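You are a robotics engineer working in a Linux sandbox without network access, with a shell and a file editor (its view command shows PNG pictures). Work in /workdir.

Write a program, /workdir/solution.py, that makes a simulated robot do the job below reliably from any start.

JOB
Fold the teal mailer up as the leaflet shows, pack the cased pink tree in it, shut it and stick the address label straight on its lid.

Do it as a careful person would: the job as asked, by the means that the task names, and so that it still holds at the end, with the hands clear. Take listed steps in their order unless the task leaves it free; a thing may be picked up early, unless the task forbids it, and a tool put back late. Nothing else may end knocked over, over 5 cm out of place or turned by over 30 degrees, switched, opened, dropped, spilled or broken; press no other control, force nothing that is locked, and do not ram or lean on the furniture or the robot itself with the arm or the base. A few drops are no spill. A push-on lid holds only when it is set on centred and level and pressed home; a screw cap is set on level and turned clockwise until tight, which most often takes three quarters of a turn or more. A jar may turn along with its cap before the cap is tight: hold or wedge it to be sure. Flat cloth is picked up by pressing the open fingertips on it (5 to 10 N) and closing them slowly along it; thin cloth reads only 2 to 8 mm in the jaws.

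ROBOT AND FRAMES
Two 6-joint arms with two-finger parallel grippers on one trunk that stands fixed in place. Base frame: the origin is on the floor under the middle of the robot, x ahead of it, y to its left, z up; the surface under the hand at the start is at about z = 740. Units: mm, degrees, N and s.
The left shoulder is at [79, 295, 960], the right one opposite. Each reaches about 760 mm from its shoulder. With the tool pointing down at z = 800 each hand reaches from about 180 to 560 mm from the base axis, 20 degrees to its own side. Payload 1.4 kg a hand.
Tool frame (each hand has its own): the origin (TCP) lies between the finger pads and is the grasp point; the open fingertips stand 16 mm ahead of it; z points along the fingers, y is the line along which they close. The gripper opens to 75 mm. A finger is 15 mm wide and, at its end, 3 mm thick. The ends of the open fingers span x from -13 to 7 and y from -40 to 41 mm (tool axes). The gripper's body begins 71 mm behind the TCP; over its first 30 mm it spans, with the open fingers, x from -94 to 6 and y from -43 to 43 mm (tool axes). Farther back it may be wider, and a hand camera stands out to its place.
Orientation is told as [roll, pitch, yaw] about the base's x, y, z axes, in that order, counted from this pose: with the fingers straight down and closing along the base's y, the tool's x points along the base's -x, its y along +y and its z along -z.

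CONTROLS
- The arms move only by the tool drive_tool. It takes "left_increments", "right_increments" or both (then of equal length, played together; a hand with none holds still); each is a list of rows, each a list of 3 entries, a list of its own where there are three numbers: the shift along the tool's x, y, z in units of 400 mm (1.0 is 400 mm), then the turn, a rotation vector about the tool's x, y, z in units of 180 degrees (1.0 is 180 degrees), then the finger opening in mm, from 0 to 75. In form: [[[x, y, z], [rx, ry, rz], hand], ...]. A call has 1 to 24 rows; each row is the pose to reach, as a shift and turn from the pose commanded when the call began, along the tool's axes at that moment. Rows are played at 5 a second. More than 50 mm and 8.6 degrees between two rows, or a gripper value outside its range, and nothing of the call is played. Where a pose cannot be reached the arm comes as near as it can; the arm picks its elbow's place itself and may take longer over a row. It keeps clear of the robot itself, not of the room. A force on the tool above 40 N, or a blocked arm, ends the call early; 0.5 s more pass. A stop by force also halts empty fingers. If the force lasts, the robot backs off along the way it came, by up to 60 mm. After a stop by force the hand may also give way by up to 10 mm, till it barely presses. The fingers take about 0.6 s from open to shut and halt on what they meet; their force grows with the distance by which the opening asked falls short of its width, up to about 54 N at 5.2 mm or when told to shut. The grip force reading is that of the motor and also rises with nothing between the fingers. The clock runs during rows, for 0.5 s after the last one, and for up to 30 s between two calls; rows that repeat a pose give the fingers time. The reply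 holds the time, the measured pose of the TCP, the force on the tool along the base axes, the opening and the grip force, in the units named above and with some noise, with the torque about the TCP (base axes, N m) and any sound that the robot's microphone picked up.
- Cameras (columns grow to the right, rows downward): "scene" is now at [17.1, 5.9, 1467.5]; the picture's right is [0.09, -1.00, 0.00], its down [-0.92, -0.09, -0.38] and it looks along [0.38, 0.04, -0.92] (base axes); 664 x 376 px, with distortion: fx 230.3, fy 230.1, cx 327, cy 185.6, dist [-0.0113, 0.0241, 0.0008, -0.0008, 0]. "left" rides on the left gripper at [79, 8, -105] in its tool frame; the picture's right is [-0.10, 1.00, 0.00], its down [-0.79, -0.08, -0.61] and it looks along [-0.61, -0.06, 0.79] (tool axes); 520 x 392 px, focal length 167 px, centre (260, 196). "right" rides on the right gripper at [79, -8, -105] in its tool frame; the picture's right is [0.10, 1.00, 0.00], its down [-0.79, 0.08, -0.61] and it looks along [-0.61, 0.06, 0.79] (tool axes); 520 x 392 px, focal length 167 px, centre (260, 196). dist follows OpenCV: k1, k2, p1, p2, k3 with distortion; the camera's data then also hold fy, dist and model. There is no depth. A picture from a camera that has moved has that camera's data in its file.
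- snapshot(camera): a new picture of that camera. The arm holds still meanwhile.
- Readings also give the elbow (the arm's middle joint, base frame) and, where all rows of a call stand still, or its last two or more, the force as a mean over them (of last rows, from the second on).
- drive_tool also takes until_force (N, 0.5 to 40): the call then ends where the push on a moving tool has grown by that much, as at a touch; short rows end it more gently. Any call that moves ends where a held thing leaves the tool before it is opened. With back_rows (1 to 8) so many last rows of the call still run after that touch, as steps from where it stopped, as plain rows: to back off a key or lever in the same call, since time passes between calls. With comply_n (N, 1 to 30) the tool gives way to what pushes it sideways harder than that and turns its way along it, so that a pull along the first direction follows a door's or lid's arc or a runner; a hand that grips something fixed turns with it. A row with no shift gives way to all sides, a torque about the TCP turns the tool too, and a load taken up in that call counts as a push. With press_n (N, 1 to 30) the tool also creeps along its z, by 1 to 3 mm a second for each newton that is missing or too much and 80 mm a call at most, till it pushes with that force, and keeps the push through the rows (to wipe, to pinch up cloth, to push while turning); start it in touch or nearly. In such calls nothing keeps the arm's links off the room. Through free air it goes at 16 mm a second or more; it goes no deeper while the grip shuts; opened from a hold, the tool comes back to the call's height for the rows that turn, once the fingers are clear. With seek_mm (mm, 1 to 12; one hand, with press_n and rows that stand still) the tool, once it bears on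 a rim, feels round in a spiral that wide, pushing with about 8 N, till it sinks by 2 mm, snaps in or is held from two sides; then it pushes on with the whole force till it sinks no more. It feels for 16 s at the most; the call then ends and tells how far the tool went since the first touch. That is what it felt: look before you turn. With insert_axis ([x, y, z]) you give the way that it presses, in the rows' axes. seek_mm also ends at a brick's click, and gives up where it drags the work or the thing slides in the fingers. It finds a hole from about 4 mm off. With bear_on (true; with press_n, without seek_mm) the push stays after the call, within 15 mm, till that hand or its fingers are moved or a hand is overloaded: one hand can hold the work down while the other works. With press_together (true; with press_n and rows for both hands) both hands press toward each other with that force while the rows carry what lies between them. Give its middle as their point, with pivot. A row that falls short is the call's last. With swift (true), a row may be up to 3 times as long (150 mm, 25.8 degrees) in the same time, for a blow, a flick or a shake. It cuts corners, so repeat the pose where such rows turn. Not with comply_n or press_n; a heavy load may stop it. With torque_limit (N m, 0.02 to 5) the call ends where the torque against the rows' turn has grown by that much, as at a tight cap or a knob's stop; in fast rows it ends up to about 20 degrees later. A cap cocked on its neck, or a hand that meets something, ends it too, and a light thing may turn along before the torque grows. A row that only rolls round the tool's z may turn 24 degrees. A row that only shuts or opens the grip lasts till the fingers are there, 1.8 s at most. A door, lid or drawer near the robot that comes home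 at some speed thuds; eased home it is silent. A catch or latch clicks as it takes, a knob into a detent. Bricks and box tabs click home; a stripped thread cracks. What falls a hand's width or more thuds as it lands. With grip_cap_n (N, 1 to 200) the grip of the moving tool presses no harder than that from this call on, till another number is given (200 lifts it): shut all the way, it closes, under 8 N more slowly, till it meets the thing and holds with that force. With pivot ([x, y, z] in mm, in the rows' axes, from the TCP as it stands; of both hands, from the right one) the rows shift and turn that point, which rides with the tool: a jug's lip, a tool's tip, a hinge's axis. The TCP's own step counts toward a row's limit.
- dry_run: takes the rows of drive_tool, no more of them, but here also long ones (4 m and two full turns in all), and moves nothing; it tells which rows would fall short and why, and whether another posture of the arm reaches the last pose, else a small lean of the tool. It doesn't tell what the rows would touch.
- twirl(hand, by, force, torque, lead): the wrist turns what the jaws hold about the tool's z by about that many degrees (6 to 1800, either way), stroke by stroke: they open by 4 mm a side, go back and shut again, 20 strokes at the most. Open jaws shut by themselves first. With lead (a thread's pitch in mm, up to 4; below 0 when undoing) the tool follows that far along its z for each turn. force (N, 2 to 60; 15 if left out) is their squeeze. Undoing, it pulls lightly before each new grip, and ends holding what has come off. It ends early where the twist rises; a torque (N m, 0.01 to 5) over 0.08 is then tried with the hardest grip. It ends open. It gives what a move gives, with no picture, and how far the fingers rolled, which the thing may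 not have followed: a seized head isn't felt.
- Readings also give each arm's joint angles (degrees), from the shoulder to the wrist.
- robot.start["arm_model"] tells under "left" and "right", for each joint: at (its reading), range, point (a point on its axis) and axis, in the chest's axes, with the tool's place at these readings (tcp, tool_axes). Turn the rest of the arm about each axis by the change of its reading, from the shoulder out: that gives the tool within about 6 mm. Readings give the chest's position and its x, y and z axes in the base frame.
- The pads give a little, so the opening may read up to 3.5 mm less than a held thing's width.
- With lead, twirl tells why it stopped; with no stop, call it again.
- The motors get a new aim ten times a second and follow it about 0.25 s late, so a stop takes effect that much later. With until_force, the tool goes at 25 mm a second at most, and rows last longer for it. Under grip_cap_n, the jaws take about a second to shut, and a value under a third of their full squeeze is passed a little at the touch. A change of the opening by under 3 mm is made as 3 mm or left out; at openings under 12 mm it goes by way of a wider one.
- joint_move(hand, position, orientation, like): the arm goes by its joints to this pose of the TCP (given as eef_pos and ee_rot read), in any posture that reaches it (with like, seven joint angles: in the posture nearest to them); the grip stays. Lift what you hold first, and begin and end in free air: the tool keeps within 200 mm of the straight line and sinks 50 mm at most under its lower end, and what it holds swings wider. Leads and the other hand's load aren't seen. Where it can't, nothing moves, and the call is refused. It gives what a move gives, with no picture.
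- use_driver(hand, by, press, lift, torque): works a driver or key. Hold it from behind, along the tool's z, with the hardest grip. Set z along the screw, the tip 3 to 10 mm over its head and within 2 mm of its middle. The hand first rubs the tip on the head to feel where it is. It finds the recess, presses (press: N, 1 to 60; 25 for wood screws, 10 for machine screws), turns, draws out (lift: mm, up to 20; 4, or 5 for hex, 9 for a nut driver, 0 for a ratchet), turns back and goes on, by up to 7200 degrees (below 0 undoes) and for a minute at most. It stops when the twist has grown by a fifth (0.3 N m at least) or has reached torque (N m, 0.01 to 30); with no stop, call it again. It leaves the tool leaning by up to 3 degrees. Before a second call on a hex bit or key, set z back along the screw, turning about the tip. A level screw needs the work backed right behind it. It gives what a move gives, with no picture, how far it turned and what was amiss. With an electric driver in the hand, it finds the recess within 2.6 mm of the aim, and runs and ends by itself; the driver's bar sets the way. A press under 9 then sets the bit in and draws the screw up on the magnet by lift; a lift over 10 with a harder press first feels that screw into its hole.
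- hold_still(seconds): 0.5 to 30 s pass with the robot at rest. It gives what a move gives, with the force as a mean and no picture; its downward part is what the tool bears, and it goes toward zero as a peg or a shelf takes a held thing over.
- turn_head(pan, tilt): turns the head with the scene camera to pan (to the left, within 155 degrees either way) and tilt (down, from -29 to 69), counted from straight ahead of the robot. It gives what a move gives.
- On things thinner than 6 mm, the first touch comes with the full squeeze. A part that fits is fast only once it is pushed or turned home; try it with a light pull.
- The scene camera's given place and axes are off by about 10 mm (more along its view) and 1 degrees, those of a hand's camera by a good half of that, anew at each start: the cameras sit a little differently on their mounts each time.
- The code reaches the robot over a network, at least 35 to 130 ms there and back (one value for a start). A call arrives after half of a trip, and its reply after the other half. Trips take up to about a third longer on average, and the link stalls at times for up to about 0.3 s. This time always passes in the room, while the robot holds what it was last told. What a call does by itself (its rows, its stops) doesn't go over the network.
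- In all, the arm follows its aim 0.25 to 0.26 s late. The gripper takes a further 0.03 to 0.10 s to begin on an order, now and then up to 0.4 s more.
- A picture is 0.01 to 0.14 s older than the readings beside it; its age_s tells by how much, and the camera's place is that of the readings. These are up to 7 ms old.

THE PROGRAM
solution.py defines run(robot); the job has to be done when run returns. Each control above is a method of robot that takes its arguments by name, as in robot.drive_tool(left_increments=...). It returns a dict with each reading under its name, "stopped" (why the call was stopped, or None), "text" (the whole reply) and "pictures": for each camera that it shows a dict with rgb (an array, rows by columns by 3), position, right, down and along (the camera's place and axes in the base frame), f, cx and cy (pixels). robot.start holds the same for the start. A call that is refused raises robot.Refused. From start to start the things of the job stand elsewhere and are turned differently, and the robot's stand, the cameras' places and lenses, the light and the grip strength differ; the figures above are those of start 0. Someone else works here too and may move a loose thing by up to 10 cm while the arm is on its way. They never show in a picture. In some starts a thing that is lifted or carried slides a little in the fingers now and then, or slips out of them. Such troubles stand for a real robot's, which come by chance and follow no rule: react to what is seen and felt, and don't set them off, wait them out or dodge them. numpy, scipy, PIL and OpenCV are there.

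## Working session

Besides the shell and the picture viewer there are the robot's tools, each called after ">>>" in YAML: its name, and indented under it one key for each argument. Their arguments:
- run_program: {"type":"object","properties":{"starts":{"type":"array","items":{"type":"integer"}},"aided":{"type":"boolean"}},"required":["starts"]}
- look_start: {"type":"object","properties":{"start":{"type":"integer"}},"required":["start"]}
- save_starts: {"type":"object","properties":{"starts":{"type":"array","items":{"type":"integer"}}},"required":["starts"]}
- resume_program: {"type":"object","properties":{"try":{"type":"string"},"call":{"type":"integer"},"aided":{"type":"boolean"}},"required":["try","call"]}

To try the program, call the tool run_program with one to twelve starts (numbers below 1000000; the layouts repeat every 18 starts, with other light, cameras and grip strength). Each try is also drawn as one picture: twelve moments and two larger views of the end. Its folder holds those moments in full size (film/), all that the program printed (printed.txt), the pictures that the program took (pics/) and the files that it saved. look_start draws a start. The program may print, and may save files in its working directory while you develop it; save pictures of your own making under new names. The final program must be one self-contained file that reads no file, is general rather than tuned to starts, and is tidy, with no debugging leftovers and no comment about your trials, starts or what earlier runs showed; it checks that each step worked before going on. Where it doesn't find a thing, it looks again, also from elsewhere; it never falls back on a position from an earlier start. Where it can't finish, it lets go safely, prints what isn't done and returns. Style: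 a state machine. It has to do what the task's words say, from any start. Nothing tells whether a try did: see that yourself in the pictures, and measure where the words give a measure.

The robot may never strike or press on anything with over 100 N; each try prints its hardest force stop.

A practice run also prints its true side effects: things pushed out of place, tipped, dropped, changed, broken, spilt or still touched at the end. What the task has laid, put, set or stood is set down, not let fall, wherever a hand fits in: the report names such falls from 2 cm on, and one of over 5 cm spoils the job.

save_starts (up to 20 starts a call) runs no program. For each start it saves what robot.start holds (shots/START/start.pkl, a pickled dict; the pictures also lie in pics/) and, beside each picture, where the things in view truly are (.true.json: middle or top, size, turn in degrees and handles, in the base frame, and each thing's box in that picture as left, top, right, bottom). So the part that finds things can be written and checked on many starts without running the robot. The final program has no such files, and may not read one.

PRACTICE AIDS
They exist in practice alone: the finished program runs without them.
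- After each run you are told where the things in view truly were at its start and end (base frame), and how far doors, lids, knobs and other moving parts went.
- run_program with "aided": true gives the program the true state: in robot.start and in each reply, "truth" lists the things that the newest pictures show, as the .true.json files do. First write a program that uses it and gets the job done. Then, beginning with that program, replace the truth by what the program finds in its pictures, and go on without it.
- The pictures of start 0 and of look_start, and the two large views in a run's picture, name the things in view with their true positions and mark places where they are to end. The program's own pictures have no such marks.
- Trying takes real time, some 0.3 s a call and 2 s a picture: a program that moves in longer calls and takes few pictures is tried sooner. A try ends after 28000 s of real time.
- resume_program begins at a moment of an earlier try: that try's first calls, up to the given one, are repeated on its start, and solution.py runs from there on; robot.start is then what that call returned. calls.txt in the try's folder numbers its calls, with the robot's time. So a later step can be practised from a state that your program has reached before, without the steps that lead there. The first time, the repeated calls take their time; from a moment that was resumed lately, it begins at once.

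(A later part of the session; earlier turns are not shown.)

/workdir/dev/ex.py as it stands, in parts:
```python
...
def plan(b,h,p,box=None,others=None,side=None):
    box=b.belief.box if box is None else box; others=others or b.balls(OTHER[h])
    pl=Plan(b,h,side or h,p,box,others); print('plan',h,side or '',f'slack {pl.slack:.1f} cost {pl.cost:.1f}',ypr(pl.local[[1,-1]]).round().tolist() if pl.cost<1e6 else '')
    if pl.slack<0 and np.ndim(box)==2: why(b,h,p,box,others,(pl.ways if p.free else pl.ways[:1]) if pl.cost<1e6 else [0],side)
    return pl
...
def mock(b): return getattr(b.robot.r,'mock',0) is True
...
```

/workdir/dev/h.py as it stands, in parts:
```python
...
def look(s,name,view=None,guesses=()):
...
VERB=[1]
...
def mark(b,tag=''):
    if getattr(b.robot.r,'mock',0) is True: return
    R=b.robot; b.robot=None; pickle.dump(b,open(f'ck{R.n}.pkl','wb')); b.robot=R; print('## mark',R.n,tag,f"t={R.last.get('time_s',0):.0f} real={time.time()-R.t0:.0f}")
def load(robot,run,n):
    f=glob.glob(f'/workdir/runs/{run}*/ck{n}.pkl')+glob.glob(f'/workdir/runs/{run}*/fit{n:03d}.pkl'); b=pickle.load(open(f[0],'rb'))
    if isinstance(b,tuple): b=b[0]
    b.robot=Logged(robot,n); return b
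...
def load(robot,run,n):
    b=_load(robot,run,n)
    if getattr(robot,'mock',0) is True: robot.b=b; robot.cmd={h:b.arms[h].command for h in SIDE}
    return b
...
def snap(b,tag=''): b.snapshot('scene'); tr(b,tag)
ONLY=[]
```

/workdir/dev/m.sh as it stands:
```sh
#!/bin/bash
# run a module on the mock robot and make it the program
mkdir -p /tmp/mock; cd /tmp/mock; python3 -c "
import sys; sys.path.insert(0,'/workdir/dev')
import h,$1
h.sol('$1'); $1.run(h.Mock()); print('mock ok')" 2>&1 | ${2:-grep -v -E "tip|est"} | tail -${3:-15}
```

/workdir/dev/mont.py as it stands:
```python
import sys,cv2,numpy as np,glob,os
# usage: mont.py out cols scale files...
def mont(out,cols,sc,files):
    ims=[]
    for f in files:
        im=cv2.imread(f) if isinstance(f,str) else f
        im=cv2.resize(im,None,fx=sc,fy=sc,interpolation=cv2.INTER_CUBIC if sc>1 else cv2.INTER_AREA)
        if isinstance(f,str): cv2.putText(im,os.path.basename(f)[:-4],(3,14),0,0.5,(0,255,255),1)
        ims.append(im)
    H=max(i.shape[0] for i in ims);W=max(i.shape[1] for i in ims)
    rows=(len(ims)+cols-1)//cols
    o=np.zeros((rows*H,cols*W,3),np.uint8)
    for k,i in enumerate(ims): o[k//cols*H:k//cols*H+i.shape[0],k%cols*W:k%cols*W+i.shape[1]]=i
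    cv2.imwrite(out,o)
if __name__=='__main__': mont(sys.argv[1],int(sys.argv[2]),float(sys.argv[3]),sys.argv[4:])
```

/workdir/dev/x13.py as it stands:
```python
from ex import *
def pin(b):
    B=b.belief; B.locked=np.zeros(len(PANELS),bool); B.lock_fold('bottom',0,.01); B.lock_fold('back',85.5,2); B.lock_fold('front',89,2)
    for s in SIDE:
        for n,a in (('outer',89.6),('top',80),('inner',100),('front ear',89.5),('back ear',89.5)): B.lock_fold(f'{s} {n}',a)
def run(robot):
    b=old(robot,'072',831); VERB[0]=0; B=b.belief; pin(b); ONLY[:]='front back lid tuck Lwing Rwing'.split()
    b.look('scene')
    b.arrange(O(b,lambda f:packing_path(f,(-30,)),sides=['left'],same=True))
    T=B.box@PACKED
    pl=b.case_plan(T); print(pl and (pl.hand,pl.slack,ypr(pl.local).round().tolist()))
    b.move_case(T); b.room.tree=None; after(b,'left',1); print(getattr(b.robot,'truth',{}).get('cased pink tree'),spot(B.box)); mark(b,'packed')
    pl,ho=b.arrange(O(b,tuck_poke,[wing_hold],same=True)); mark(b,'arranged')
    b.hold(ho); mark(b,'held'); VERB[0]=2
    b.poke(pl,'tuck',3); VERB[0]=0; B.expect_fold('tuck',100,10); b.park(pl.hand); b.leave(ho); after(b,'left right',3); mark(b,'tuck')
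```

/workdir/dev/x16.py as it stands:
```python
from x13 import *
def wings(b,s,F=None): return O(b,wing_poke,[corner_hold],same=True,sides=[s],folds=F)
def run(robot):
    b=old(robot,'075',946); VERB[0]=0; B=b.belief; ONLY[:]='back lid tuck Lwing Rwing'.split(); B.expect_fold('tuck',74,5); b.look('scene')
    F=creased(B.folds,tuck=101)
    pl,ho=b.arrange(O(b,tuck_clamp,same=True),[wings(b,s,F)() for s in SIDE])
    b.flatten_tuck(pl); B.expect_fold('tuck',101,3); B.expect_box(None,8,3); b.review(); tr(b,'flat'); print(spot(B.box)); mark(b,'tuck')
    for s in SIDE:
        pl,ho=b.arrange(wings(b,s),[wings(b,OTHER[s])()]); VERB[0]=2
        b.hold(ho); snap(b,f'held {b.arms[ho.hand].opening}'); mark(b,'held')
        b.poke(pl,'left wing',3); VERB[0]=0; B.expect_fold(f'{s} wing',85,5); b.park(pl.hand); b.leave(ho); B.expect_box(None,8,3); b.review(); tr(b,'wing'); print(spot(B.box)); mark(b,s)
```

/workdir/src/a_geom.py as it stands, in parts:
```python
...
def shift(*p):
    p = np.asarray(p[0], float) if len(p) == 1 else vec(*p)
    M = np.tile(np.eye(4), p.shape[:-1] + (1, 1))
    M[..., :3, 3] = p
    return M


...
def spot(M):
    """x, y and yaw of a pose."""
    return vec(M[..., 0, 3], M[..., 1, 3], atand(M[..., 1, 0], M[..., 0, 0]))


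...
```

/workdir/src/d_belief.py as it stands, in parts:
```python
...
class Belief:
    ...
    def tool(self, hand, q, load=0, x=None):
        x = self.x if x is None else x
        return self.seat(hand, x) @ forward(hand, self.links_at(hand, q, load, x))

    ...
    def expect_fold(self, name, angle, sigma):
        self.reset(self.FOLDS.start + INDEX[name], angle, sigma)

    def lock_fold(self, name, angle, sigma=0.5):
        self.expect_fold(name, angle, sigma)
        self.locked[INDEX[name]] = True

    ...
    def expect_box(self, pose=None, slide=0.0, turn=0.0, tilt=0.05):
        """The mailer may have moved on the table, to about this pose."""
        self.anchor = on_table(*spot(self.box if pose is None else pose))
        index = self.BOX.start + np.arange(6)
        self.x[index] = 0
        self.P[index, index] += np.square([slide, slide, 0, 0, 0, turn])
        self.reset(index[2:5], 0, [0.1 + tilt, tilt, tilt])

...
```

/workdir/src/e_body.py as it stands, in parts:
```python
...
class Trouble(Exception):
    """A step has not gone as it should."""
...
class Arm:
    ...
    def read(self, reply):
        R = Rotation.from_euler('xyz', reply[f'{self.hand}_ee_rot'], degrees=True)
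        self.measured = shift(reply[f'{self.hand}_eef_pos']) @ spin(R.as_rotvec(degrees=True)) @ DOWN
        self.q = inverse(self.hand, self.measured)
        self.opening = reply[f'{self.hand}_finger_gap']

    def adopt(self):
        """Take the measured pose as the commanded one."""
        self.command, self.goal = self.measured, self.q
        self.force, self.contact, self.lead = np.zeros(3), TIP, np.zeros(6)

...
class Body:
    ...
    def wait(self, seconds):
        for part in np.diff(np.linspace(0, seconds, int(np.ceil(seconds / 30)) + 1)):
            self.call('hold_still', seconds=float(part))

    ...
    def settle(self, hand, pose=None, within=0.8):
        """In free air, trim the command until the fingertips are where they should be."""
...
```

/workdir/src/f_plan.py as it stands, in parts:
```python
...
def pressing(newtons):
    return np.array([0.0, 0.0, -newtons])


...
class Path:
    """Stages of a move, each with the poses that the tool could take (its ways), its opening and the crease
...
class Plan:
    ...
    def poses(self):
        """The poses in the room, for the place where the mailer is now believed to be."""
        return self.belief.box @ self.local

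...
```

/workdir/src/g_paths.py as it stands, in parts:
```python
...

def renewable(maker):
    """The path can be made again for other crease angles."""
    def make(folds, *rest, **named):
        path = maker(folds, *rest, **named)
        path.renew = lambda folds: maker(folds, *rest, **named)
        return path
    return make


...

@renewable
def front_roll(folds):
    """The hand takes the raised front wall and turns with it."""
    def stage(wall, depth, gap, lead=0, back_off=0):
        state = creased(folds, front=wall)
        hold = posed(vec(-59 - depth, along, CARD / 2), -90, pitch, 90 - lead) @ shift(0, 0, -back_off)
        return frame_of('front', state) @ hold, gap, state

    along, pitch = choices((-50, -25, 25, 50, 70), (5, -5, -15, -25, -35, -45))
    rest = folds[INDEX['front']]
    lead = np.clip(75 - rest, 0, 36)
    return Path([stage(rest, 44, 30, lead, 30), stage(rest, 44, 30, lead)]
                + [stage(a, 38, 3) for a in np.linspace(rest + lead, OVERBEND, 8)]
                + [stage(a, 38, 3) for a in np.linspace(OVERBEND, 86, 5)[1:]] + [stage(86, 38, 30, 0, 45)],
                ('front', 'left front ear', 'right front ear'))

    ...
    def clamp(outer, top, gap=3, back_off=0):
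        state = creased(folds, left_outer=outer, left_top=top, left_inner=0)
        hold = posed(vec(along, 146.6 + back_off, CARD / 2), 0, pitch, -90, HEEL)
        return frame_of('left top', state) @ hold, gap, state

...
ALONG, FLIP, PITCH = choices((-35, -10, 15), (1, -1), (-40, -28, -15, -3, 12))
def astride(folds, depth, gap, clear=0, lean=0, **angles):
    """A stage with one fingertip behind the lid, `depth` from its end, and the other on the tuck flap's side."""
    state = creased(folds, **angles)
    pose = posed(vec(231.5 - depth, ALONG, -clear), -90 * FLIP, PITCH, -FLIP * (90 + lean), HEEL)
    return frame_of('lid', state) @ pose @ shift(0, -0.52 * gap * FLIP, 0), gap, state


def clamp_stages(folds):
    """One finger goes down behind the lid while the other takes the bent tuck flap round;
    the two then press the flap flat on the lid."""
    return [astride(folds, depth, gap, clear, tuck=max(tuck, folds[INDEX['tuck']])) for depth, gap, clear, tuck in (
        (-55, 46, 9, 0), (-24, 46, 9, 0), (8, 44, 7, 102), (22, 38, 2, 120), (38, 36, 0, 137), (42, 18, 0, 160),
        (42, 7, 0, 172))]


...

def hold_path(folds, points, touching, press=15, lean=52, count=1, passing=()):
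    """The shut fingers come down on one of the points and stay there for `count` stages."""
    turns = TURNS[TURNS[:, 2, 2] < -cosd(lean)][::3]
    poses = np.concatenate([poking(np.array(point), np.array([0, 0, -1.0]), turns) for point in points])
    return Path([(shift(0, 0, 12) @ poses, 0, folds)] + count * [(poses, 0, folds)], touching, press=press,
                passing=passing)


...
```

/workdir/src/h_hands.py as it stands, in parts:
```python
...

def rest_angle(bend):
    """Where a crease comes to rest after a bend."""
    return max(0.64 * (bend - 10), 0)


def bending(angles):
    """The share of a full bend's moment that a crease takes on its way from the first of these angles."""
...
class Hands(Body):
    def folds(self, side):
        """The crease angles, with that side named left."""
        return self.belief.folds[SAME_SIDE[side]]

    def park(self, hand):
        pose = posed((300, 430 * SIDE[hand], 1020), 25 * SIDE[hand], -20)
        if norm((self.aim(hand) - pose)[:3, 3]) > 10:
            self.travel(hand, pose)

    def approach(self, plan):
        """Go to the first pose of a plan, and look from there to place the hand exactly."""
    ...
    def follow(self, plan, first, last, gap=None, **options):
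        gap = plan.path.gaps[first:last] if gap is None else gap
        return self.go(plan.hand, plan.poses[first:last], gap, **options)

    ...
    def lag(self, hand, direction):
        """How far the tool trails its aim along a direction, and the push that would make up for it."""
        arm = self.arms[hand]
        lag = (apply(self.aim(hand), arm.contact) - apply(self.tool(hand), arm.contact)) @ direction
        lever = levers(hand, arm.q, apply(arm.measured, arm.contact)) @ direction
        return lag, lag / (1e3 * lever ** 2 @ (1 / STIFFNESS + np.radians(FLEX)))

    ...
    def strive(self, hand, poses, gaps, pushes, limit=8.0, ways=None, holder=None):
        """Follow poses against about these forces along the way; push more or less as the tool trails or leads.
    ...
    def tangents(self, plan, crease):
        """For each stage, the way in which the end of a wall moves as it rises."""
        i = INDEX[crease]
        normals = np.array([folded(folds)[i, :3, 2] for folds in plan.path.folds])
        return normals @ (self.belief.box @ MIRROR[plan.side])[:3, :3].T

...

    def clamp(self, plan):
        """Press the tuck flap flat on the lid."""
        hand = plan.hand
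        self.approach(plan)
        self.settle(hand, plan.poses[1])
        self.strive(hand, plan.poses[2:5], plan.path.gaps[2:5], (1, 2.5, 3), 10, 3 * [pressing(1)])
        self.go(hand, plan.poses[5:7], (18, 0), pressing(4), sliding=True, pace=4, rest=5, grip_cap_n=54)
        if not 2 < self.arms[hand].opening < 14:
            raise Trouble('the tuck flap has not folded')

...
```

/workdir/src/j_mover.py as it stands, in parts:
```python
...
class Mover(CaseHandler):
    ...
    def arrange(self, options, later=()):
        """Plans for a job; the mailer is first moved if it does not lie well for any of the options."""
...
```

View /workdir/w/a.png

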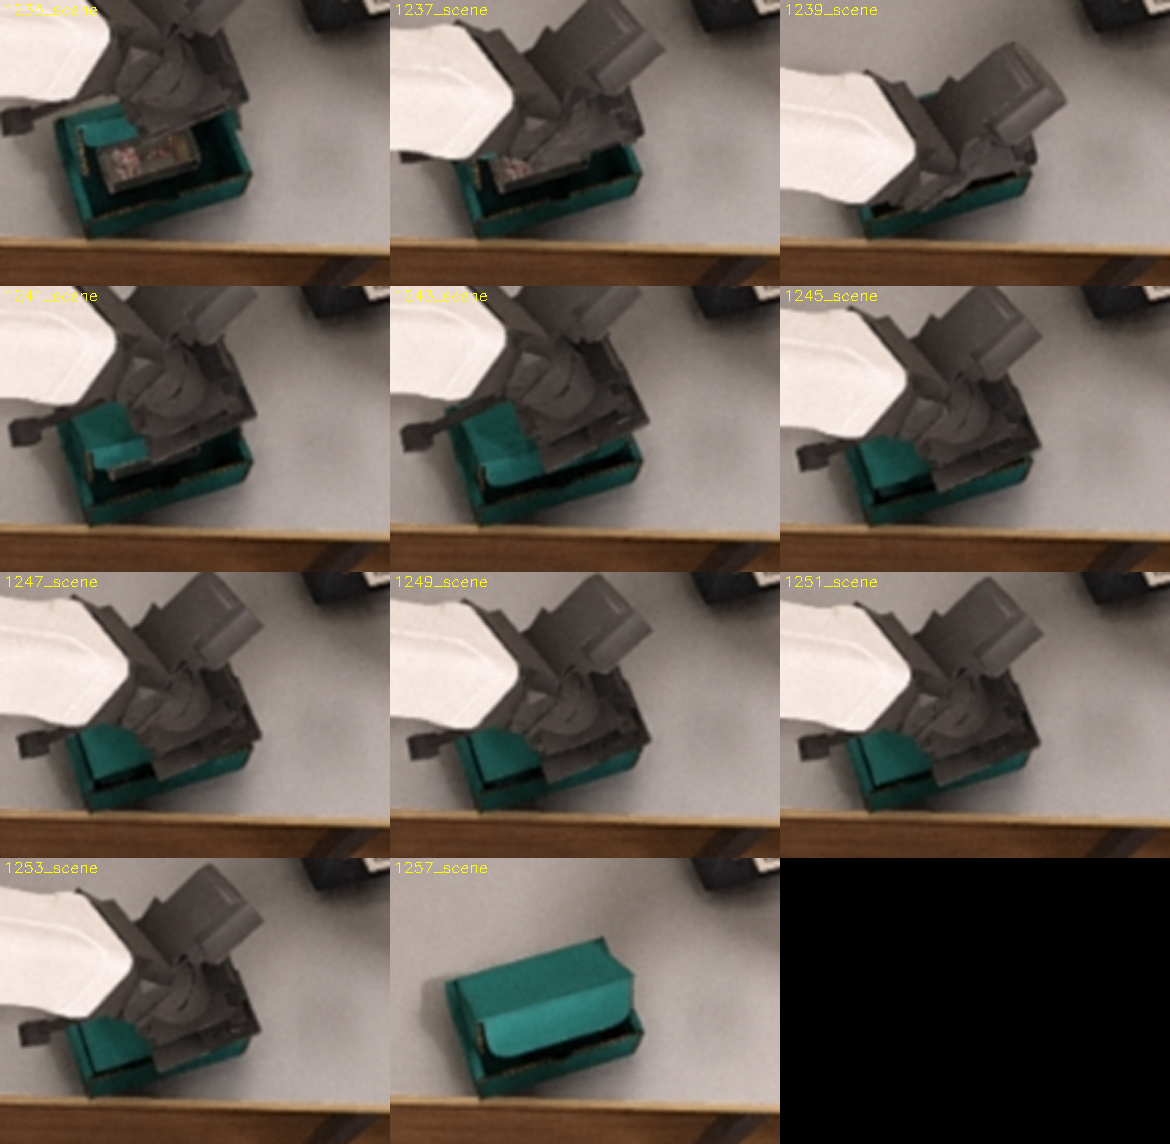

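```bash
cd /workdir; python3 - <<'E'
p='src/g_paths.py'; s=open(p).read()
a=s.index("def clamp_stages(folds)"); b=s.index("@renewable\ndef corner_hold")
s=s[:a]+'''@renewable
def tuck_clamp(folds, lean=0):
    """One finger goes down behind the lid while the other takes the bent tuck flap round; the two then press
    the flap flat on the lid. Held so, the lid can be leaned until the wings are in."""
    rest = folds[INDEX['lid']]
    lean, after = max(lean, rest), max(rest_angle(lean), rest)
    return Path([astride(folds, depth, gap, clear, lid=lid, tuck=max(tuck, folds[INDEX['tuck']]))
                 for depth, gap, clear, lid, tuck in (
        (-55, 46, 9, rest, 0), (-24, 46, 9, rest, 0), (8, 44, 7, rest, 102), (22, 38, 2, rest, 120),
        (38, 36, 0, rest, 137), (42, 18, 0, rest, 160), (42, 7, 0, rest, 172), (42, 7, 0, (rest + lean) / 2, 172),
        (42, 7, 0, lean, 172), (42, 7, 0, after, 172), (38, 40, 2, after, 130), (26, 70, 8, after, 101),
        (-30, 70, 8, after, 101))], ('lid', 'tuck'), bias=abs(PITCH) / 40, contact=PAD)


'''+s[b:]
a=s.index("@renewable\ndef lid_close"); b=s.index("def hold_path")
s=s[:a]+'''@renewable
def lid_close(folds):
    """The hand comes down astride the end of the leaning lid, and draws the tuck flap in so far that it passes
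    behind the front wall. The finger on the lid then presses it home."""
    rest = folds[INDEX['lid']]
    start = astride(folds, 29, 58, 6, 38)
    return Path([(start[0] @ shift(0, 0, -65), *start[1:]), start]
                + [astride(folds, depth, gap, clear, lean, lid=lid, tuck=tuck) for depth, gap, clear, lean, lid, tuck in (
        (29, 31, 0, 38, rest + 2, 116), (29, 31, 0, 39, max(rest + 4, 52), 116), (29, 31, 0, 40, 63, 116),
        (29, 31, 0, 42, 72, 116), (27, 52, 0, 63, 73, 100), (25, 64, 0, 78, 81, 95), (23, 64, 0, 84, 90, 90),
        (23, 64, 45, 84, 90, 90))],
                ('lid', 'tuck'), bias=abs(PITCH) / 40 + abs(ALONG) / 30, contact=vec(5, 25 * FLIP, 16), snug=2, press=20)


'''+s[b:]
a=s.index("def rest_angle") if "def rest_angle" in s else None
s=s.replace('''def renewable(maker):''','''def rest_angle(bend):
    """Where a crease comes to rest after a bend."""
    return max(0.64 * (bend - 10), 0)


def renewable(maker):''')
open(p,'w').write(s)
p='src/h_hands.py'; s=open(p).read()
s=s.replace('''def rest_angle(bend):
    """Where a crease comes to rest after a bend."""
    return max(0.64 * (bend - 10), 0)


''','')
a=s.index("    def clamp(self")
s=s[:a]+'''    def clamp_tuck(self, plan):
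        hand = plan.hand
        self.approach(plan)
        self.settle(hand, plan.poses[1])
        self.strive(hand, plan.poses[2:5], plan.path.gaps[2:5], (1, 2.5, 3), 10, 3 * [pressing(1)])
        self.go(hand, plan.poses[5:7], (18, 0), pressing(4), sliding=True, pace=4, rest=5, grip_cap_n=54)
        if not 2 < self.arms[hand].opening < 14:
            raise Trouble('the tuck flap has not folded')
        self.follow(plan, 7, 9, gap=0, force=pressing(2), pace=10, turn=3)
        self.wait(10)
        self.follow(plan, 9, 10, gap=0, force=pressing(2), pace=10, turn=3)
        self.follow(plan, 10, 12, sliding=True, pace=5, rest=1, grip_cap_n=200)
        self.follow(plan, 12, None)

    def close_lid(self, plan):
        """Tells if the lid has clicked home."""
        hand, clicks, ways = plan.hand, self.clicks, self.tangents(plan, 'lid')
        self.approach(plan)
        self.settle(hand, plan.poses[1])
        self.follow(plan, 2, 3, pace=3, rest=2, grip_cap_n=30)
        self.lag(hand, ways[2])
        self.strive(hand, plan.poses[3:6], plan.path.gaps[3:6], (1, 1.5, 1.8), 4, ways[3:6])
        for i in (6, 7):
            self.follow(plan, i, i + 1, force=2 * ways[i], sliding=True, pace=5, turn=4, rest=1, grip_cap_n=200)
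            self.lag(hand, ways[i])
        for share in (0.25, 0.5, 0.75, 1):
            self.follow(plan, 8, 9, force=pressing(share * plan.path.press), pace=5, rest=2)
            self.lag(hand, ways[8])
        self.wait(3)
        self.follow(plan, 8, 9, rest=1)
        self.follow(plan, 9, None, pace=8)
        return self.clicks > clicks
'''
open(p,'w').write(s)
E
cat > dev/x18.py <<'E'
from x16 import *
def run(robot):
    b=old(robot,'078',1129); b.robot.n=1175; VERB[0]=0; B=b.belief; ONLY[:]='back lid tuck Lwing Rwing'.split()
    for h,a in b.arms.items():
        if not mock(b): a.read(robot.start); a.adopt()
    B.expect_fold('lid',45,8); B.lock_fold('back',90,1); B.expect_fold('tuck',104,2); B.expect_box(None,15,3); b.look('scene'); print(spot(B.box),B.folds.round())
    pl,ho=b.arrange(O(b,lid_close,same=True)); VERB[0]=2
    print('click',b.close_lid(pl)); VERB[0]=0; b.park(pl.hand); snap(b,'end'); mark(b,'shut'); b.wait(60); snap(b,'later')
E
dev/m.sh x18 "grep -v est" 20
```

```text
[377.9 -19.7  20.4] [ -0.  89.  90.  45. 104.  90.  89.  90.  80. 100.  74.  90.  90.  89.  79. 100. 101.]
 use right right 9 [[90.0, -3.0, -7.0], [90.0, -3.0, -6.0]] at [377.9 -19.7  20.4]
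click False
1201 end |
1204 later |
mock ok
```

>>> resume_program:
  try: "078_start8"
  call: 1175
  aided: true

```text
start 8: the program crashed; ended at 1992 s after 32 calls; force stops 0; side effects: post box lid is still touched; picture: runs/079_start8/film.png
truly, at the start (base frame, mm): teal mailer middle [401.0, 14.0, 741.0], turned -96.0 degrees; cased pink tree middle [578.0, 191.0, 760.0], turned 142.0 degrees; teal mailer inside top [405.0, 14.0, 743.0], turned -96.0 degrees; address label middle [566.0, -280.0, 815.0], turned -73.0 degrees; orange carnelian tree middle [371.0, 485.0, 772.0], turned -90.0 degrees; yellow citrine tree middle [406.0, 425.0, 772.0], turned -90.0 degrees; purple amethyst tree middle [451.0, 485.0, 772.0], turned -90.0 degrees; blue sodalite tree middle [486.0, 425.0, 772.0], turned -90.0 degrees; stepped side middle [483.0, 551.0, 850.0], turned -90.0 degrees; stepped side middle [483.0, 599.0, 850.0], turned -90.0 degrees; slotted block middle [484.0, 575.0, 750.0], turned -90.0 degrees; green aventurine tree middle [536.0, 485.0, 772.0], turned -90.0 degrees; new roller middle [531.0, -750.0, 766.0], turned -90.0 degrees; roller cradle middle [531.0, -745.0, 752.0], turned -90.0 degrees; red garnet tree middle [571.0, 425.0, 772.0], turned -90.0 degrees; teal mailer left inner wall middle [421.0, 195.0, 741.0], turned to 0.0 degrees (shut 90.0, open 0.0)
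truly, at the end (base frame, mm): address label middle [566.0, -280.0, 815.0], turned -73.0 degrees; teal mailer front wall middle [292.0, -48.0, 770.0], turned to 89.5 degrees (shut 90.0, open 0.0); teal mailer tuck flap middle [302.0, -44.0, 768.0], turned to 104.5 degrees (shut 90.0, open 0.0); teal mailer lid middle [348.0, -28.0, 796.0], turned to 92.1 degrees (shut 90.0, open 0.0); teal mailer left wall top middle [319.0, 52.0, 800.0], turned to 79.1 degrees (shut 90.0, open 0.0); teal mailer left inner wall middle [320.0, 49.0, 772.0], turned to 100.0 degrees (shut 90.0, open 0.0); teal mailer left outer wall middle [318.0, 55.0, 771.0], turned to 89.6 degrees (shut 90.0, open 0.0); teal mailer right inner wall middle [375.0, -105.0, 772.0], turned to 98.7 degrees (shut 90.0, open 0.0); teal mailer back wall middle [403.0, -8.0, 771.0], turned to 91.3 degrees (shut 90.0, open 0.0); orange carnelian tree middle [371.0, 485.0, 772.0], turned -90.0 degrees; yellow citrine tree middle [406.0, 425.0, 772.0], turned -90.0 degrees; purple amethyst tree middle [451.0, 485.0, 772.0], turned -90.0 degrees; blue sodalite tree middle [486.0, 425.0, 772.0], turned -90.0 degrees; stepped side middle [483.0, 551.0, 850.0], turned -90.0 degrees; stepped side middle [483.0, 599.0, 850.0], turned -90.0 degrees; green aventurine tree middle [536.0, 485.0, 772.0], turned -90.0 degrees
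truly, parts that move: teal mailer left inner wall turns from 90 (shut) to 0 (open) degrees: 0 at the start, 0 to 100 on the way, 100 at the end; teal mailer right lid wing turns from 90 (shut) to 0 (open) degrees: 87.8 at the start, 87.7 to 89 on the way, 89 at the end; teal mailer right wall top turns from 90 (shut) to 0 (open) degrees: 80.5 at the start, 80.5 to 80.5 on the way, 80.5 at the end; teal mailer left lid wing turns from 90 (shut) to 0 (open) degrees: 15.2 at the start, 15.2 to 153.1 on the way, 87.9 at the end; teal mailer tuck flap turns from 90 (shut) to 0 (open) degrees: 98.8 at the start, 98.8 to 172 on the way, 104.5 at the end; teal mailer lid turns from 90 (shut) to 0 (open) degrees: -1.1 at the start, -2.2 to 92.6 on the way, 92.1 at the end; teal mailer back wall turns from 90 (shut) to 0 (open) degrees: 85.5 at the start, 85.5 to 91.3 on the way, 91.3 at the end; teal mailer left wall top turns from 90 (shut) to 0 (open) degrees: 79.1 at the start, 79.1 to 79.1 on the way, 79.1 at the end
  14.9  93.9] | back 90 lid 64 tuck 104 Lwing 88 Rwing 88 box 351 -27 19 t0
1196 lag -1.9 push 1.3 gap 31.2 tip [-39.   15.5  79.3] | back 90 lid 73 tuck 104 Lwing 88 Rwing 88 box 351 -27 19 t0
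1198 lag -0.9 push 2.0 gap 52.0 tip [-52.9  15.2  82.5] | back 90 lid 72 tuck 104 Lwing 88 Rwing 88 box 351 -27 19 t0
1200 lag 1.7 push 2.0 gap 64.2 tip [-60.2  16.1  75.3] | back 90 lid 79 tuck 104 Lwing 88 Rwing 89 box 351 -27 19 t0
1202 lag -4.7 push 5.0 gap 64.2 tip [-69.   15.6  54.3] | back 90 lid 92 tuck 103 Lwing 88 Rwing 89 box 351 -27 19 t0
1204 lag -6.3 push 10.0 gap 64.2 tip [-72.1  15.9  52.8] | back 91 lid 93 tuck 104 Lwing 88 Rwing 89 box 351 -27 19 t0
1206 lag -6.3 push 15.0 gap 64.2 tip [-73.3  15.8  52.8] | back 91 lid 92 tuck 104 Lwing 88 Rwing 89 box 351 -27 19 t0
  !! 1207 right hand out of reach, approached as far as the arm can: row 1 (row 1: the arm would meet the robot's body; short by 13.0 mm and 3.0 degrees)
Traceback (most recent call last):
  File "/workdir/dev/x18.py", line 8, in run
    print('click',b.close_lid(pl)); VERB[0]=0; b.park(pl.hand); snap(b,'end'); mark(b,'shut'); b.wait(60); snap(b,'later')
                  ~~~~~~~~~~~^^^^
  File "/workdir/src/h_hands.py", line 301, in close_lid
    self.follow(plan, 8, 9, force=pressing(share * plan.path.press), pace=5, rest=2)
    ~~~~~~~~~~~^^^^^^^^^^^^^^^^^^^^^^^^^^^^^^^^^^^^^^^^^^^^^^^^^^^^^^^^^^^^^^^^^^^^^
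  File "/workdir/src/h_hands.py", line 38, in follow
    return self.go(plan.hand, plan.poses[first:last], gap, **options)
           ~~~~~~~^^^^^^^^^^^^^^^^^^^^^^^^^^^^^^^^^^^^^^^^^^^^^^^^^^^
  File "/workdir/src/e_body.py", line 186, in go
    return self.move({hand: stroke}, **options)
           ~~~~~~~~~^^^^^^^^^^^^^^^^^^^^^^^^^^^
  File "/workdir/src/e_body.py", line 177, in move
    return self.play({hand: [np.concatenate(p) for p in zip(*parts[hand])] for hand in parts}, rest, **options)
           ~~~~~~~~~^^^^^^^^^^^^^^^^^^^^^^^^^^^^^^^^^^^^^^^^^^^^^^^^^^^^^^^^^^^^^^^^^^^^^^^^^^^^^^^^^^^^^^^^^^^
  File "/workdir/dev/ex.py", line 59, in play
    r=_play(s,tracks,*a,**k)
  File "/workdir/src/e_body.py", line 152, in play
    raise (Slip if 'left the tool' in reason else Trouble)(f'a move ended early: {reason}')
e_body.Trouble: a move ended early: out of reach
```

```bash
cd /workdir; ls runs/079_start8/*.pkl; head -12 runs/079_start8/printed.txt | cut -c1-220; cat > dev/x19.py <<'E'
from x16 import *
def run(robot):
    b=old(robot,'079',1179); b.robot.n=1206; VERB[0]=0; B=b.belief; ONLY[:]='back lid tuck Lwing Rwing'.split()
    for h,a in b.arms.items():
        if not mock(b): a.read(robot.start); a.adopt()
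    a=b.arms['right']; a.gap=64
    b.go('right',b.tool('right'),rest=2); snap(b,'eased')
    for z in (5,10,20,40): b.go('right',shift(0,0,z)@b.aim('right'),pace=5,rest=1); snap(b,f'up {z}')
    B.expect_fold('lid',88,5); b.park('right'); snap(b,'end'); mark(b,'shut'); b.wait(60); snap(b,'later')
E
python3 -c "
import sys; sys.path.insert(0,'dev'); import h; h.sol('x19')"
```

```text
runs/079_start8/fit1176.pkl
runs/079_start8/fit1179.pkl
runs/079_start8/fit1180.pkl
   fit 1176 scene 0.37 51
[377.9 -19.7  20.4] [ -0.  89.  90.  45. 104.  90.  89.  90.  80. 100.  74.  90.  90.  89.  79. 100. 101.]
 use right right 9 [[90.0, -3.0, -7.0], [90.0, -3.0, -6.0]] at [377.9 -19.7  20.4]
   fit 1179 right 0.50 167
1179  | back 90 lid 50 tuck 104 Lwing 88 Rwing 88 box 352 -27 19 t0
   fit 1180 scene 0.71 68
1180  | back 90 lid 50 tuck 104 Lwing 88 Rwing 88 box 352 -27 19 t0
1190 lag 2.1 push 0.0 gap 31.2 tip [-24.3  16.1 109.3] | back 90 lid 53 tuck 111 Lwing 88 Rwing 88 box 351 -27 19 t0
1192 lag -3.1 push 1.0 gap 31.0 tip [-30.5  15.7 103.8] | back 90 lid 58 tuck 105 Lwing 88 Rwing 88 box 351 -27 19 t0
1194 lag -2.0 push 1.2 gap 31.0 tip [-34.5  14.9  93.9] | back 90 lid 64 tuck 104 Lwing 88 Rwing 88 box 351 -27 19 t0
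1196 lag -1.9 push 1.3 gap 31.2 tip [-39.   15.5  79.3] | back 90 lid 73 tuck 104 Lwing 88 Rwing 88 box 351 -27 19 t0
1198 lag -0.9 push 2.0 gap 52.0 tip [-52.9  15.2  82.5] | back 90 lid 72 tuck 104 Lwing 88 Rwing 88 box 351 -27 19 t0
```

>>> resume_program:
  try: "079_start8"
  call: 1206
  aided: true

```text
start 8: the program ran to its end; ended at 2064 s after 15 calls; force stops 0; side effects: none; picture: runs/080_start8/film.png
truly, at the start (base frame, mm): teal mailer middle [401.0, 14.0, 741.0], turned -96.0 degrees; cased pink tree middle [578.0, 191.0, 760.0], turned 142.0 degrees; teal mailer inside top [405.0, 14.0, 743.0], turned -96.0 degrees; address label middle [566.0, -280.0, 815.0], turned -73.0 degrees; orange carnelian tree middle [371.0, 485.0, 772.0], turned -90.0 degrees; yellow citrine tree middle [406.0, 425.0, 772.0], turned -90.0 degrees; purple amethyst tree middle [451.0, 485.0, 772.0], turned -90.0 degrees; blue sodalite tree middle [486.0, 425.0, 772.0], turned -90.0 degrees; stepped side middle [483.0, 551.0, 850.0], turned -90.0 degrees; stepped side middle [483.0, 599.0, 850.0], turned -90.0 degrees; slotted block middle [484.0, 575.0, 750.0], turned -90.0 degrees; green aventurine tree middle [536.0, 485.0, 772.0], turned -90.0 degrees; new roller middle [531.0, -750.0, 766.0], turned -90.0 degrees; roller cradle middle [531.0, -745.0, 752.0], turned -90.0 degrees; red garnet tree middle [571.0, 425.0, 772.0], turned -90.0 degrees; teal mailer left inner wall middle [421.0, 195.0, 741.0], turned to 0.0 degrees (shut 90.0, open 0.0)
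truly, at the end (base frame, mm): address label middle [566.0, -280.0, 815.0], turned -73.0 degrees; orange carnelian tree middle [371.0, 485.0, 772.0], turned -90.0 degrees; yellow citrine tree middle [406.0, 425.0, 772.0], turned -90.0 degrees; purple amethyst tree middle [451.0, 485.0, 772.0], turned -90.0 degrees; blue sodalite tree middle [486.0, 425.0, 772.0], turned -90.0 degrees; stepped side middle [483.0, 551.0, 850.0], turned -90.0 degrees; stepped side middle [483.0, 599.0, 850.0], turned -90.0 degrees; green aventurine tree middle [536.0, 485.0, 772.0], turned -90.0 degrees; slotted block middle [484.0, 575.0, 750.0], turned -90.0 degrees; red garnet tree middle [571.0, 425.0, 772.0], turned -90.0 degrees; teal mailer right wall top middle [372.0, -112.0, 800.0], turned to 80.5 degrees (shut 90.0, open 0.0); teal mailer right outer wall middle [373.0, -115.0, 771.0], turned to 89.6 degrees (shut 90.0, open 0.0); teal mailer right inner wall middle [371.0, -108.0, 772.0], turned to 98.7 degrees (shut 90.0, open 0.0); label feeder middle [604.0, -269.0, 777.0], turned -73.0 degrees
truly, parts that move: teal mailer left inner wall turns from 90 (shut) to 0 (open) degrees: 0 at the start, 0 to 100 on the way, 100 at the end; teal mailer right lid wing turns from 90 (shut) to 0 (open) degrees: 87.8 at the start, 87.8 to 89 on the way, 88.9 at the end; teal mailer right wall top turns from 90 (shut) to 0 (open) degrees: 80.5 at the start, 80.5 to 80.5 on the way, 80.5 at the end; teal mailer right outer wall turns from 90 (shut) to 0 (open) degrees: 89.6 at the start, 89.6 to 89.6 on the way, 89.6 at the end; teal mailer right inner wall turns from 90 (shut) to 0 (open) degrees: 98.7 at the start, 98.7 to 98.7 on the way, 98.7 at the end; teal mailer tuck flap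 turns from 90 (shut) to 0 (open) degrees: 103.8 at the start, 103.3 to 111 on the way, 104.2 at the end; teal mailer lid turns from 90 (shut) to 0 (open) degrees: 50 at the start, 50 to 92.6 on the way, 89.7 at the end; teal mailer left lid wing turns from 90 (shut) to 0 (open) degrees: 87.8 at the start, 87.8 to 89 on the way, 89 at the end
1208 eased | lid 92 Rwing 89
1210 up 5 | lid 92 Rwing 89
1212 up 10 | lid 92 Rwing 89
1214 up 20 | lid 90 Rwing 89
1216 up 40 | lid 90 Rwing 89
1218 end | lid 90 Rwing 89
## mark 1218 shut t=2003 real=16
1221 later | lid 90 Rwing 89
```

View /workdir/runs/080_start8/film.png

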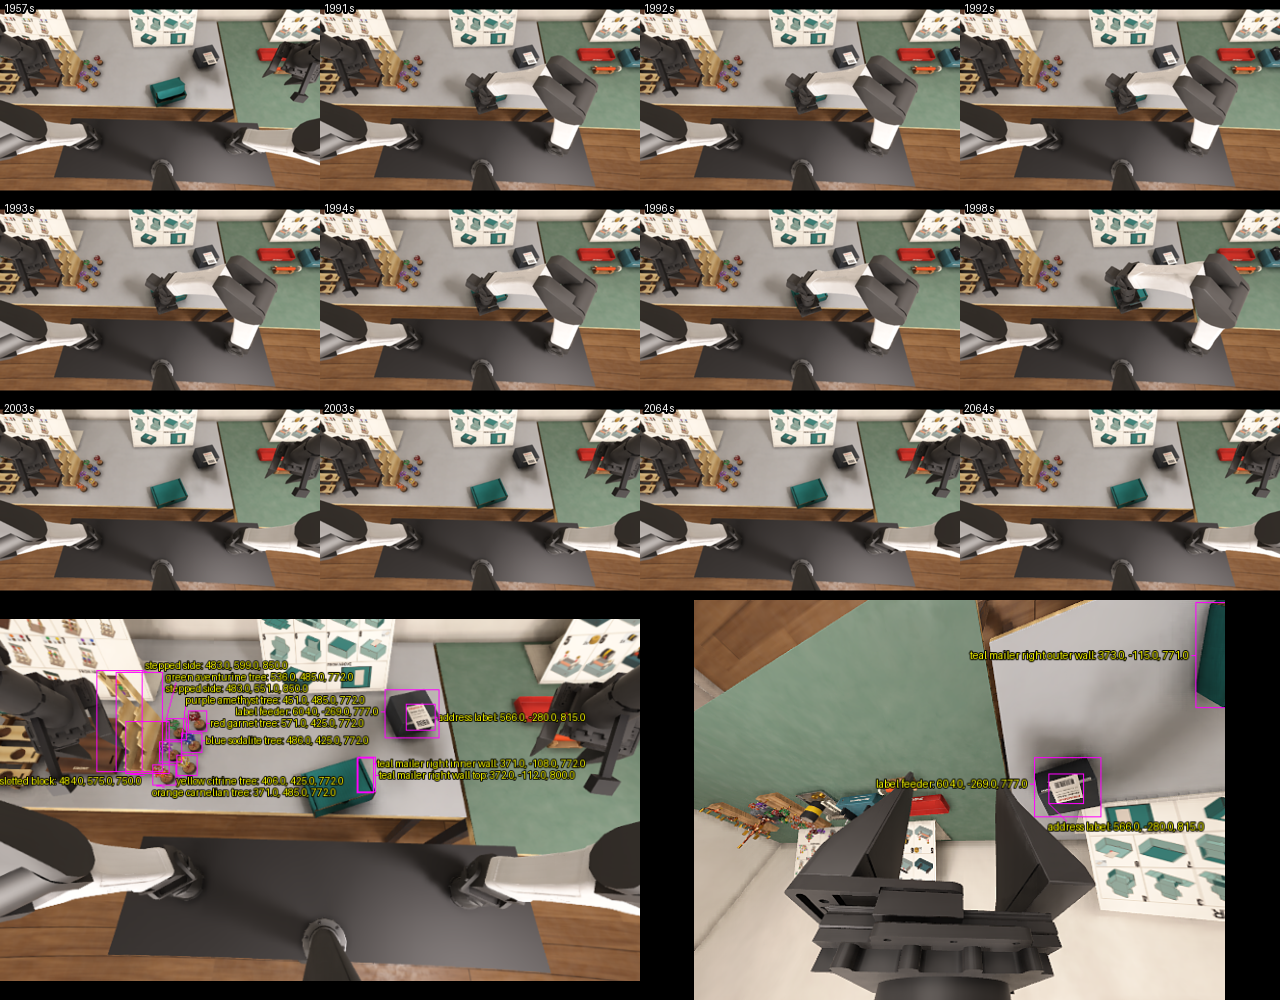

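```bash
cd /workdir; cat src/dd_room.py; cd runs/079_start8; python3 ../../dev/mont.py /workdir/w/a.png 2 0.55 fit1176_scene.jpg fit1180_scene.jpg fit1179_right.jpg
```

```text
from functools import cached_property
from scipy import ndimage
from d_belief import *

# ---------------------------------------------------------------------------
# The other things on the table
# ---------------------------------------------------------------------------

CASE = np.array([100.0, 52.0, 41.0])
LABEL, LABEL_HEIGHT = np.array([86.0, 56.0]), 75.0


def grid(*axes):
    return vec(*[g.ravel() for g in np.meshgrid(*axes, indexing='ij')])


def outline(half_x, half_y, z, count=8):
    t = np.linspace(-0.9, 0.9, count)
    return np.vstack([grid(t * half_x, (-half_y, half_y), [z]), grid((-half_x, half_x), t * half_y, [z])])


class Tints:
    """Maps of how much each pixel of a picture has of a quality."""

    def __init__(self, view):
        self.view = view
        self.red, self.green, self.blue = np.moveaxis(view.rgb / np.maximum(view.light, 25)[..., None], 2, 0)

    @cached_property
    def pink(self):
        return np.clip(np.minimum(4 * (self.red - self.green), 8 * (self.blue - self.green) + 0.8), 0, 1)

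    @cached_property
    def brown(self):
        return np.clip(np.minimum(3 * (self.red - self.blue) - 0.3, 8 * (self.green - self.blue)), 0, 1)

    @cached_property
    def teal(self):
        return np.clip(4 * (np.minimum(self.green, self.blue) - self.red) - 0.4, 0, 1)

    @cached_property
    def gaudy(self):
        """Coloured, but neither teal nor green."""
        return np.clip(5 * (np.maximum(self.red, self.blue - 0.2) - np.minimum(self.green, self.blue)) - 0.8, 0, 1)

    @cached_property
    def bright(self):
        """The logarithm of the brightness; teal does not count as dark."""
        return np.log(self.view.light + 1.5 * np.maximum(self.view.teal - 8, 0) + 10)

    @cached_property
    def line(self):
        """Darker than both its sides."""
        around = cv2.morphologyEx(self.view.light, cv2.MORPH_CLOSE, np.ones((7, 7), np.uint8))
        return np.clip(2 * (1 - self.view.light / np.maximum(around, 20)), 0, 1)


class Pattern:
    """How a thing looks: parts of (tint, weight, points in its frame), and the score that makes it sure."""

    def __init__(self, enough, *parts):
        self.enough, self.parts = enough, parts

    def score(self, tints, camera, poses):
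        total = 0
        for tint, weight, points in self.parts:
            pixels = tints.view.project(camera, carry(poses, points))
            values = ndimage.map_coordinates(getattr(tints, tint), pixels.T[::-1], order=1, mode='nearest')
            total = total + weight * values.mean(0) - (~tints.view.shows(pixels, 0)).mean(-1) * 0.3
        return total

    def find(self, tints, camera, spots, step=(8, 8, 10)):
        """The best pose on the table near any of the spots (x, y, yaw), or None."""
        if not len(spots):
            return None
        scores = np.concatenate([self.score(tints, camera, on_table(*part.T))
                                 for part in np.array_split(spots, 1 + len(spots) // 5000)])
        best = spots[np.argsort(scores)[-12:]]
        around = grid(*3 * [(0, -1, 1)]) * step
        for scale in np.repeat((0.5, 0.25, 0.12, 0.05), 3):
            tries = best[:, None] + scale * around
            scores = self.score(tints, camera, on_table(*tries.reshape(-1, 3).T)).reshape(len(best), -1)
            best = tries[np.arange(len(best)), scores.argmax(1)]
        self.last = scores.max()
        return on_table(*best[scores.max(1).argmax()]) if scores.max() > self.enough else None


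def label_edges(reach):
    return [('bright', 0.5, outline(*(LABEL / 2 - reach), LABEL_HEIGHT)),
            ('bright', -0.5, outline(*(LABEL / 2 + reach), LABEL_HEIGHT))]


TREE = Pattern(1.0, ('pink', 0.8, grid((14, 24, 34), (-10, 0, 10), [24])),
               ('brown', 0.8, grid((-37, -31), (-10, 0, 10), [22])), ('line', 1.2, outline(48.5, 24.5, 3, 12)),
               ('gaudy', -1.5, outline(62, 40, 20)), ('gaudy', -0.7, grid((-15, -5), (-14, 14), [22])))
FEEDER = Pattern(0.6, *label_edges(4), ('bright', 0.5, grid((-30, 0, 30), (-15, 15), [LABEL_HEIGHT])),
                 ('bright', -0.25, grid((58, 88), (-45, 0, 45), [LABEL_HEIGHT])),
                 ('bright', -0.25, grid((0, 30), (-45, 45), [LABEL_HEIGHT])),
                 ('teal', -1, outline(55, 40, LABEL_HEIGHT)))
LEAFLET = Pattern(0.6, ('bright', 1, grid([5], np.linspace(-200, 200, 21), [3])),
                  ('bright', -1, grid([-6], np.linspace(-200, 200, 21), [0])),
                  ('teal', 0.4, grid((30, 40), (90, 105, 120), [45])),
                  ('teal', 0.4, grid((25, 45), (-65, -85, -140), [45])),
                  ('teal', -2, grid((-5, 5), np.linspace(-200, 200, 21), [3])),
                  ('teal', -1, grid((30, 40), (-190, -20, 20, 190), [45])))


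def block(pose, low, high):
    """The planes that bound a box."""
    return np.c_[np.vstack([np.eye(3), -np.eye(3)]), np.r_[-np.array(high), low]] @ inv(pose)


def find_tree(view, camera):
    tints, cells = Tints(view), grid(np.arange(150, 800, 7.0), np.arange(-450, 560, 7.0), [TABLE + 24])
    pixels = view.project(camera, cells)
    seen = view.shows(pixels) & (apply(inv(camera), cells)[:, 2] > 20)
    crowns = cells[seen & (sample(cv2.blur(tints.pink, (5, 5)), pixels[None])[0] > 0.3), None]
    yaws = np.arange(0, 360, 10)
    return TREE.find(tints, camera, vec(crowns[..., 0] - 24 * cosd(yaws), crowns[..., 1] - 24 * sind(yaws),
                                        yaws).reshape(-1, 3))


class Room:
    """What stands on the table, from a picture of the scene. Things that were not found are None."""

    CELL = 4.0

    def __init__(self, view, camera):
        tints = Tints(view)
        self.tree = find_tree(view, camera)
        self.feeder = FEEDER.find(tints, camera, grid(np.arange(220, 760, 10.0), np.arange(-520, 520, 10.0),
                                                      np.arange(-60, 61, 15)))
        self.leaflet = LEAFLET.find(tints, camera, grid(np.arange(520, 860, 6.0), np.arange(-240, 241, 20.0),
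                                                        np.arange(-30, 31, 2)), (6, 20, 2))
        xs, ys = np.arange(0, 900, self.CELL), np.arange(-800, 800, self.CELL)
        cells = grid(xs, ys, [TABLE]).reshape(len(xs), len(ys), 3)
        brown, teal, gaudy = (top_view(view, camera, image, cells)[0] for image in (tints.brown, tints.teal, tints.gaudy))
        middle = (abs(cells[..., 1]) < 300) & (teal < 0.3)
        floor = ((brown > 0.3) & middle).sum(1) > 0.6 * middle.sum(1)
        self.edge = max([185.0, *xs[floor & (xs < 450)]])
        clutter = (gaudy > 0.3) & (cells[..., 0] > self.edge + 8) & (cells[..., 0] < 760)
        if self.tree is not None:
            clutter &= (abs(apply(inv(self.tree), cells)[..., :2]) > CASE[:2] / 2 + 22).any(-1)
        low = ndimage.binary_opening(ndimage.binary_closing(clutter, np.ones((2, 2))), np.ones((5, 5)))
        tall = ndimage.binary_opening(clutter & (brown > 0.3), np.ones((16, 12)))
        self.clutter = [(self.CELL * ndimage.distance_transform_edt(~mask) - 4, TABLE + height)
                        for mask, height in ((low, 68), (tall, 220)) if mask.any()]

    def obstacles(self, points, tree=True):
        """Distance of points from the things on the table."""
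        bodies = []
        if self.feeder is not None:
            bodies += [block(self.feeder, (-22, -60, 0), (102, 60, 77)), block(self.feeder, (-45, -30, 68), (0, 30, 77))]
        if self.leaflet is not None:
            bodies.append(block(self.leaflet @ spin(0, 33, 0), (-3, -230, -99), (300, 230, 420)))
        if tree and self.tree is not None:
            bodies.append(block(self.tree, (-52, -28, 0), (52, 28, 42)))
        result = np.full(points.shape[:-1], 999.0)
        for planes in bodies:
            result = np.minimum(result, (points @ planes[:, :3].T + planes[:, 3]).max(-1))
        for field, top in self.clutter:
            i, j = np.moveaxis(np.clip(np.rint((points[..., :2] + (0, 800)) / self.CELL).astype(int), 0,
                                       np.array(field.shape) - 1), -1, 0)
            result = np.minimum(result, np.hypot(np.maximum(field[i, j], 0), np.maximum(points[..., 2] - top, 0)))
        return result

    def distance(self, points):
        return np.minimum(self.obstacles(points), points[..., 2] - TABLE)
```

```bash
cd /workdir; ls w | head -80 | tr '\n' ' '; ls runs | head -40 | tr '\n' ' '; python3 - <<'E'
import json,glob
for s in range(18):
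    f=glob.glob(f'/workdir/shots/{s}/pics/*scene*.true.json')
    if not f: continue
    T=json.load(open(f[0])); T=T if isinstance(T,list) else T.get('things',T)
    d={t['name']:t for t in T}
    l=d.get('address label'); m=d.get('teal mailer'); c=d.get('cased pink tree')
    print(s,'label',l and (l['centre'][:2],l['yaw']+90),'box',m and (m['centre'][:2],(m['yaw']+90+180)%360-180),'tree',c and (c['centre'][:2],c['yaw']))
E
```

```text
a.png b.png cal.pkl g_paths_ridge.py scenes0.png scenes1.png scenes2.png z0.png 002_start14 003_start8 004_start8 005_start8 006_start8 007_start8 008_start8 009_start8 010_start8 011_start8 012_start8 013_start8 014_start8 015_start8 016_start6 017_start6 018_start6 019_start6 020_start6 021_start8 022_start10 022_start8 023_start8 024_start10 024_start8 025_start8 026_start8 027_start8 028_start8 029_start8 030_start8 031_start8 032_start8 033_start8 034_start8 035_start8 036_start8 037_start8 038_start8 039_start8 0 label ([546.0, -200.0], 14.0) box ([306.0, 104.0], 29.0) tree ([344.0, 336.0], 153.0)
1 label ([351.0, -277.0], -5.0) box ([480.0, 21.0], -50.0) tree ([381.0, 323.0], 133.0)
2 label ([575.0, -251.0], -11.0) box ([439.0, 99.0], -57.0) tree ([390.0, 389.0], 6.0)
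3 label ([443.0, -250.0], -7.0) box ([270.0, 54.0], -13.0) tree ([506.0, 261.0], -71.0)
4 label ([396.0, -253.0], 12.0) box ([387.0, 115.0], -49.0) tree ([266.0, 305.0], -13.0)
5 label ([573.0, -325.0], 14.0) box ([355.0, 7.0], -18.0) tree ([573.0, 179.0], -118.0)
6 label ([593.0, -402.0], -16.0) box ([447.0, -77.0], -4.0) tree ([443.0, 235.0], 163.0)
7 label ([310.0, -298.0], 4.0) box ([450.0, 137.0], -102.0) tree ([419.0, 338.0], 178.0)
8 label ([566.0, -280.0], 17.0) box ([401.0, 14.0], -6.0) tree ([578.0, 191.0], 142.0)
9 label ([460.0, -307.0], -12.0) box ([308.0, -2.0], 19.0) tree ([478.0, 314.0], 134.0)
10 label ([425.0, -353.0], -6.0) box ([387.0, -41.0], 23.0) tree ([461.0, 225.0], -138.0)
11 label ([625.0, -283.0], -14.0) box ([420.0, -34.0], 2.0) tree ([680.0, 275.0], 71.0)
12 label ([383.0, -198.0], -13.0) box ([362.0, 139.0], -15.0) tree ([374.0, 405.0], -164.0)
13 label ([397.0, -340.0], 0.0) box ([325.0, -19.0], 9.0) tree ([364.0, 259.0], -135.0)
14 label ([602.0, -275.0], -36.0) box ([479.0, -22.0], -173.0) tree ([442.0, 285.0], -33.0)
15 label ([389.0, -267.0], -4.0) box ([241.0, 85.0], -14.0) tree ([451.0, 269.0], -39.0)
16 label ([489.0, -280.0], 4.0) box ([423.0, -4.0], 124.0) tree ([251.0, 308.0], -95.0)
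17 label ([480.0, -263.0], -1.0) box ([374.0, 12.0], -151.0) tree ([347.0, 313.0], 89.0)
```

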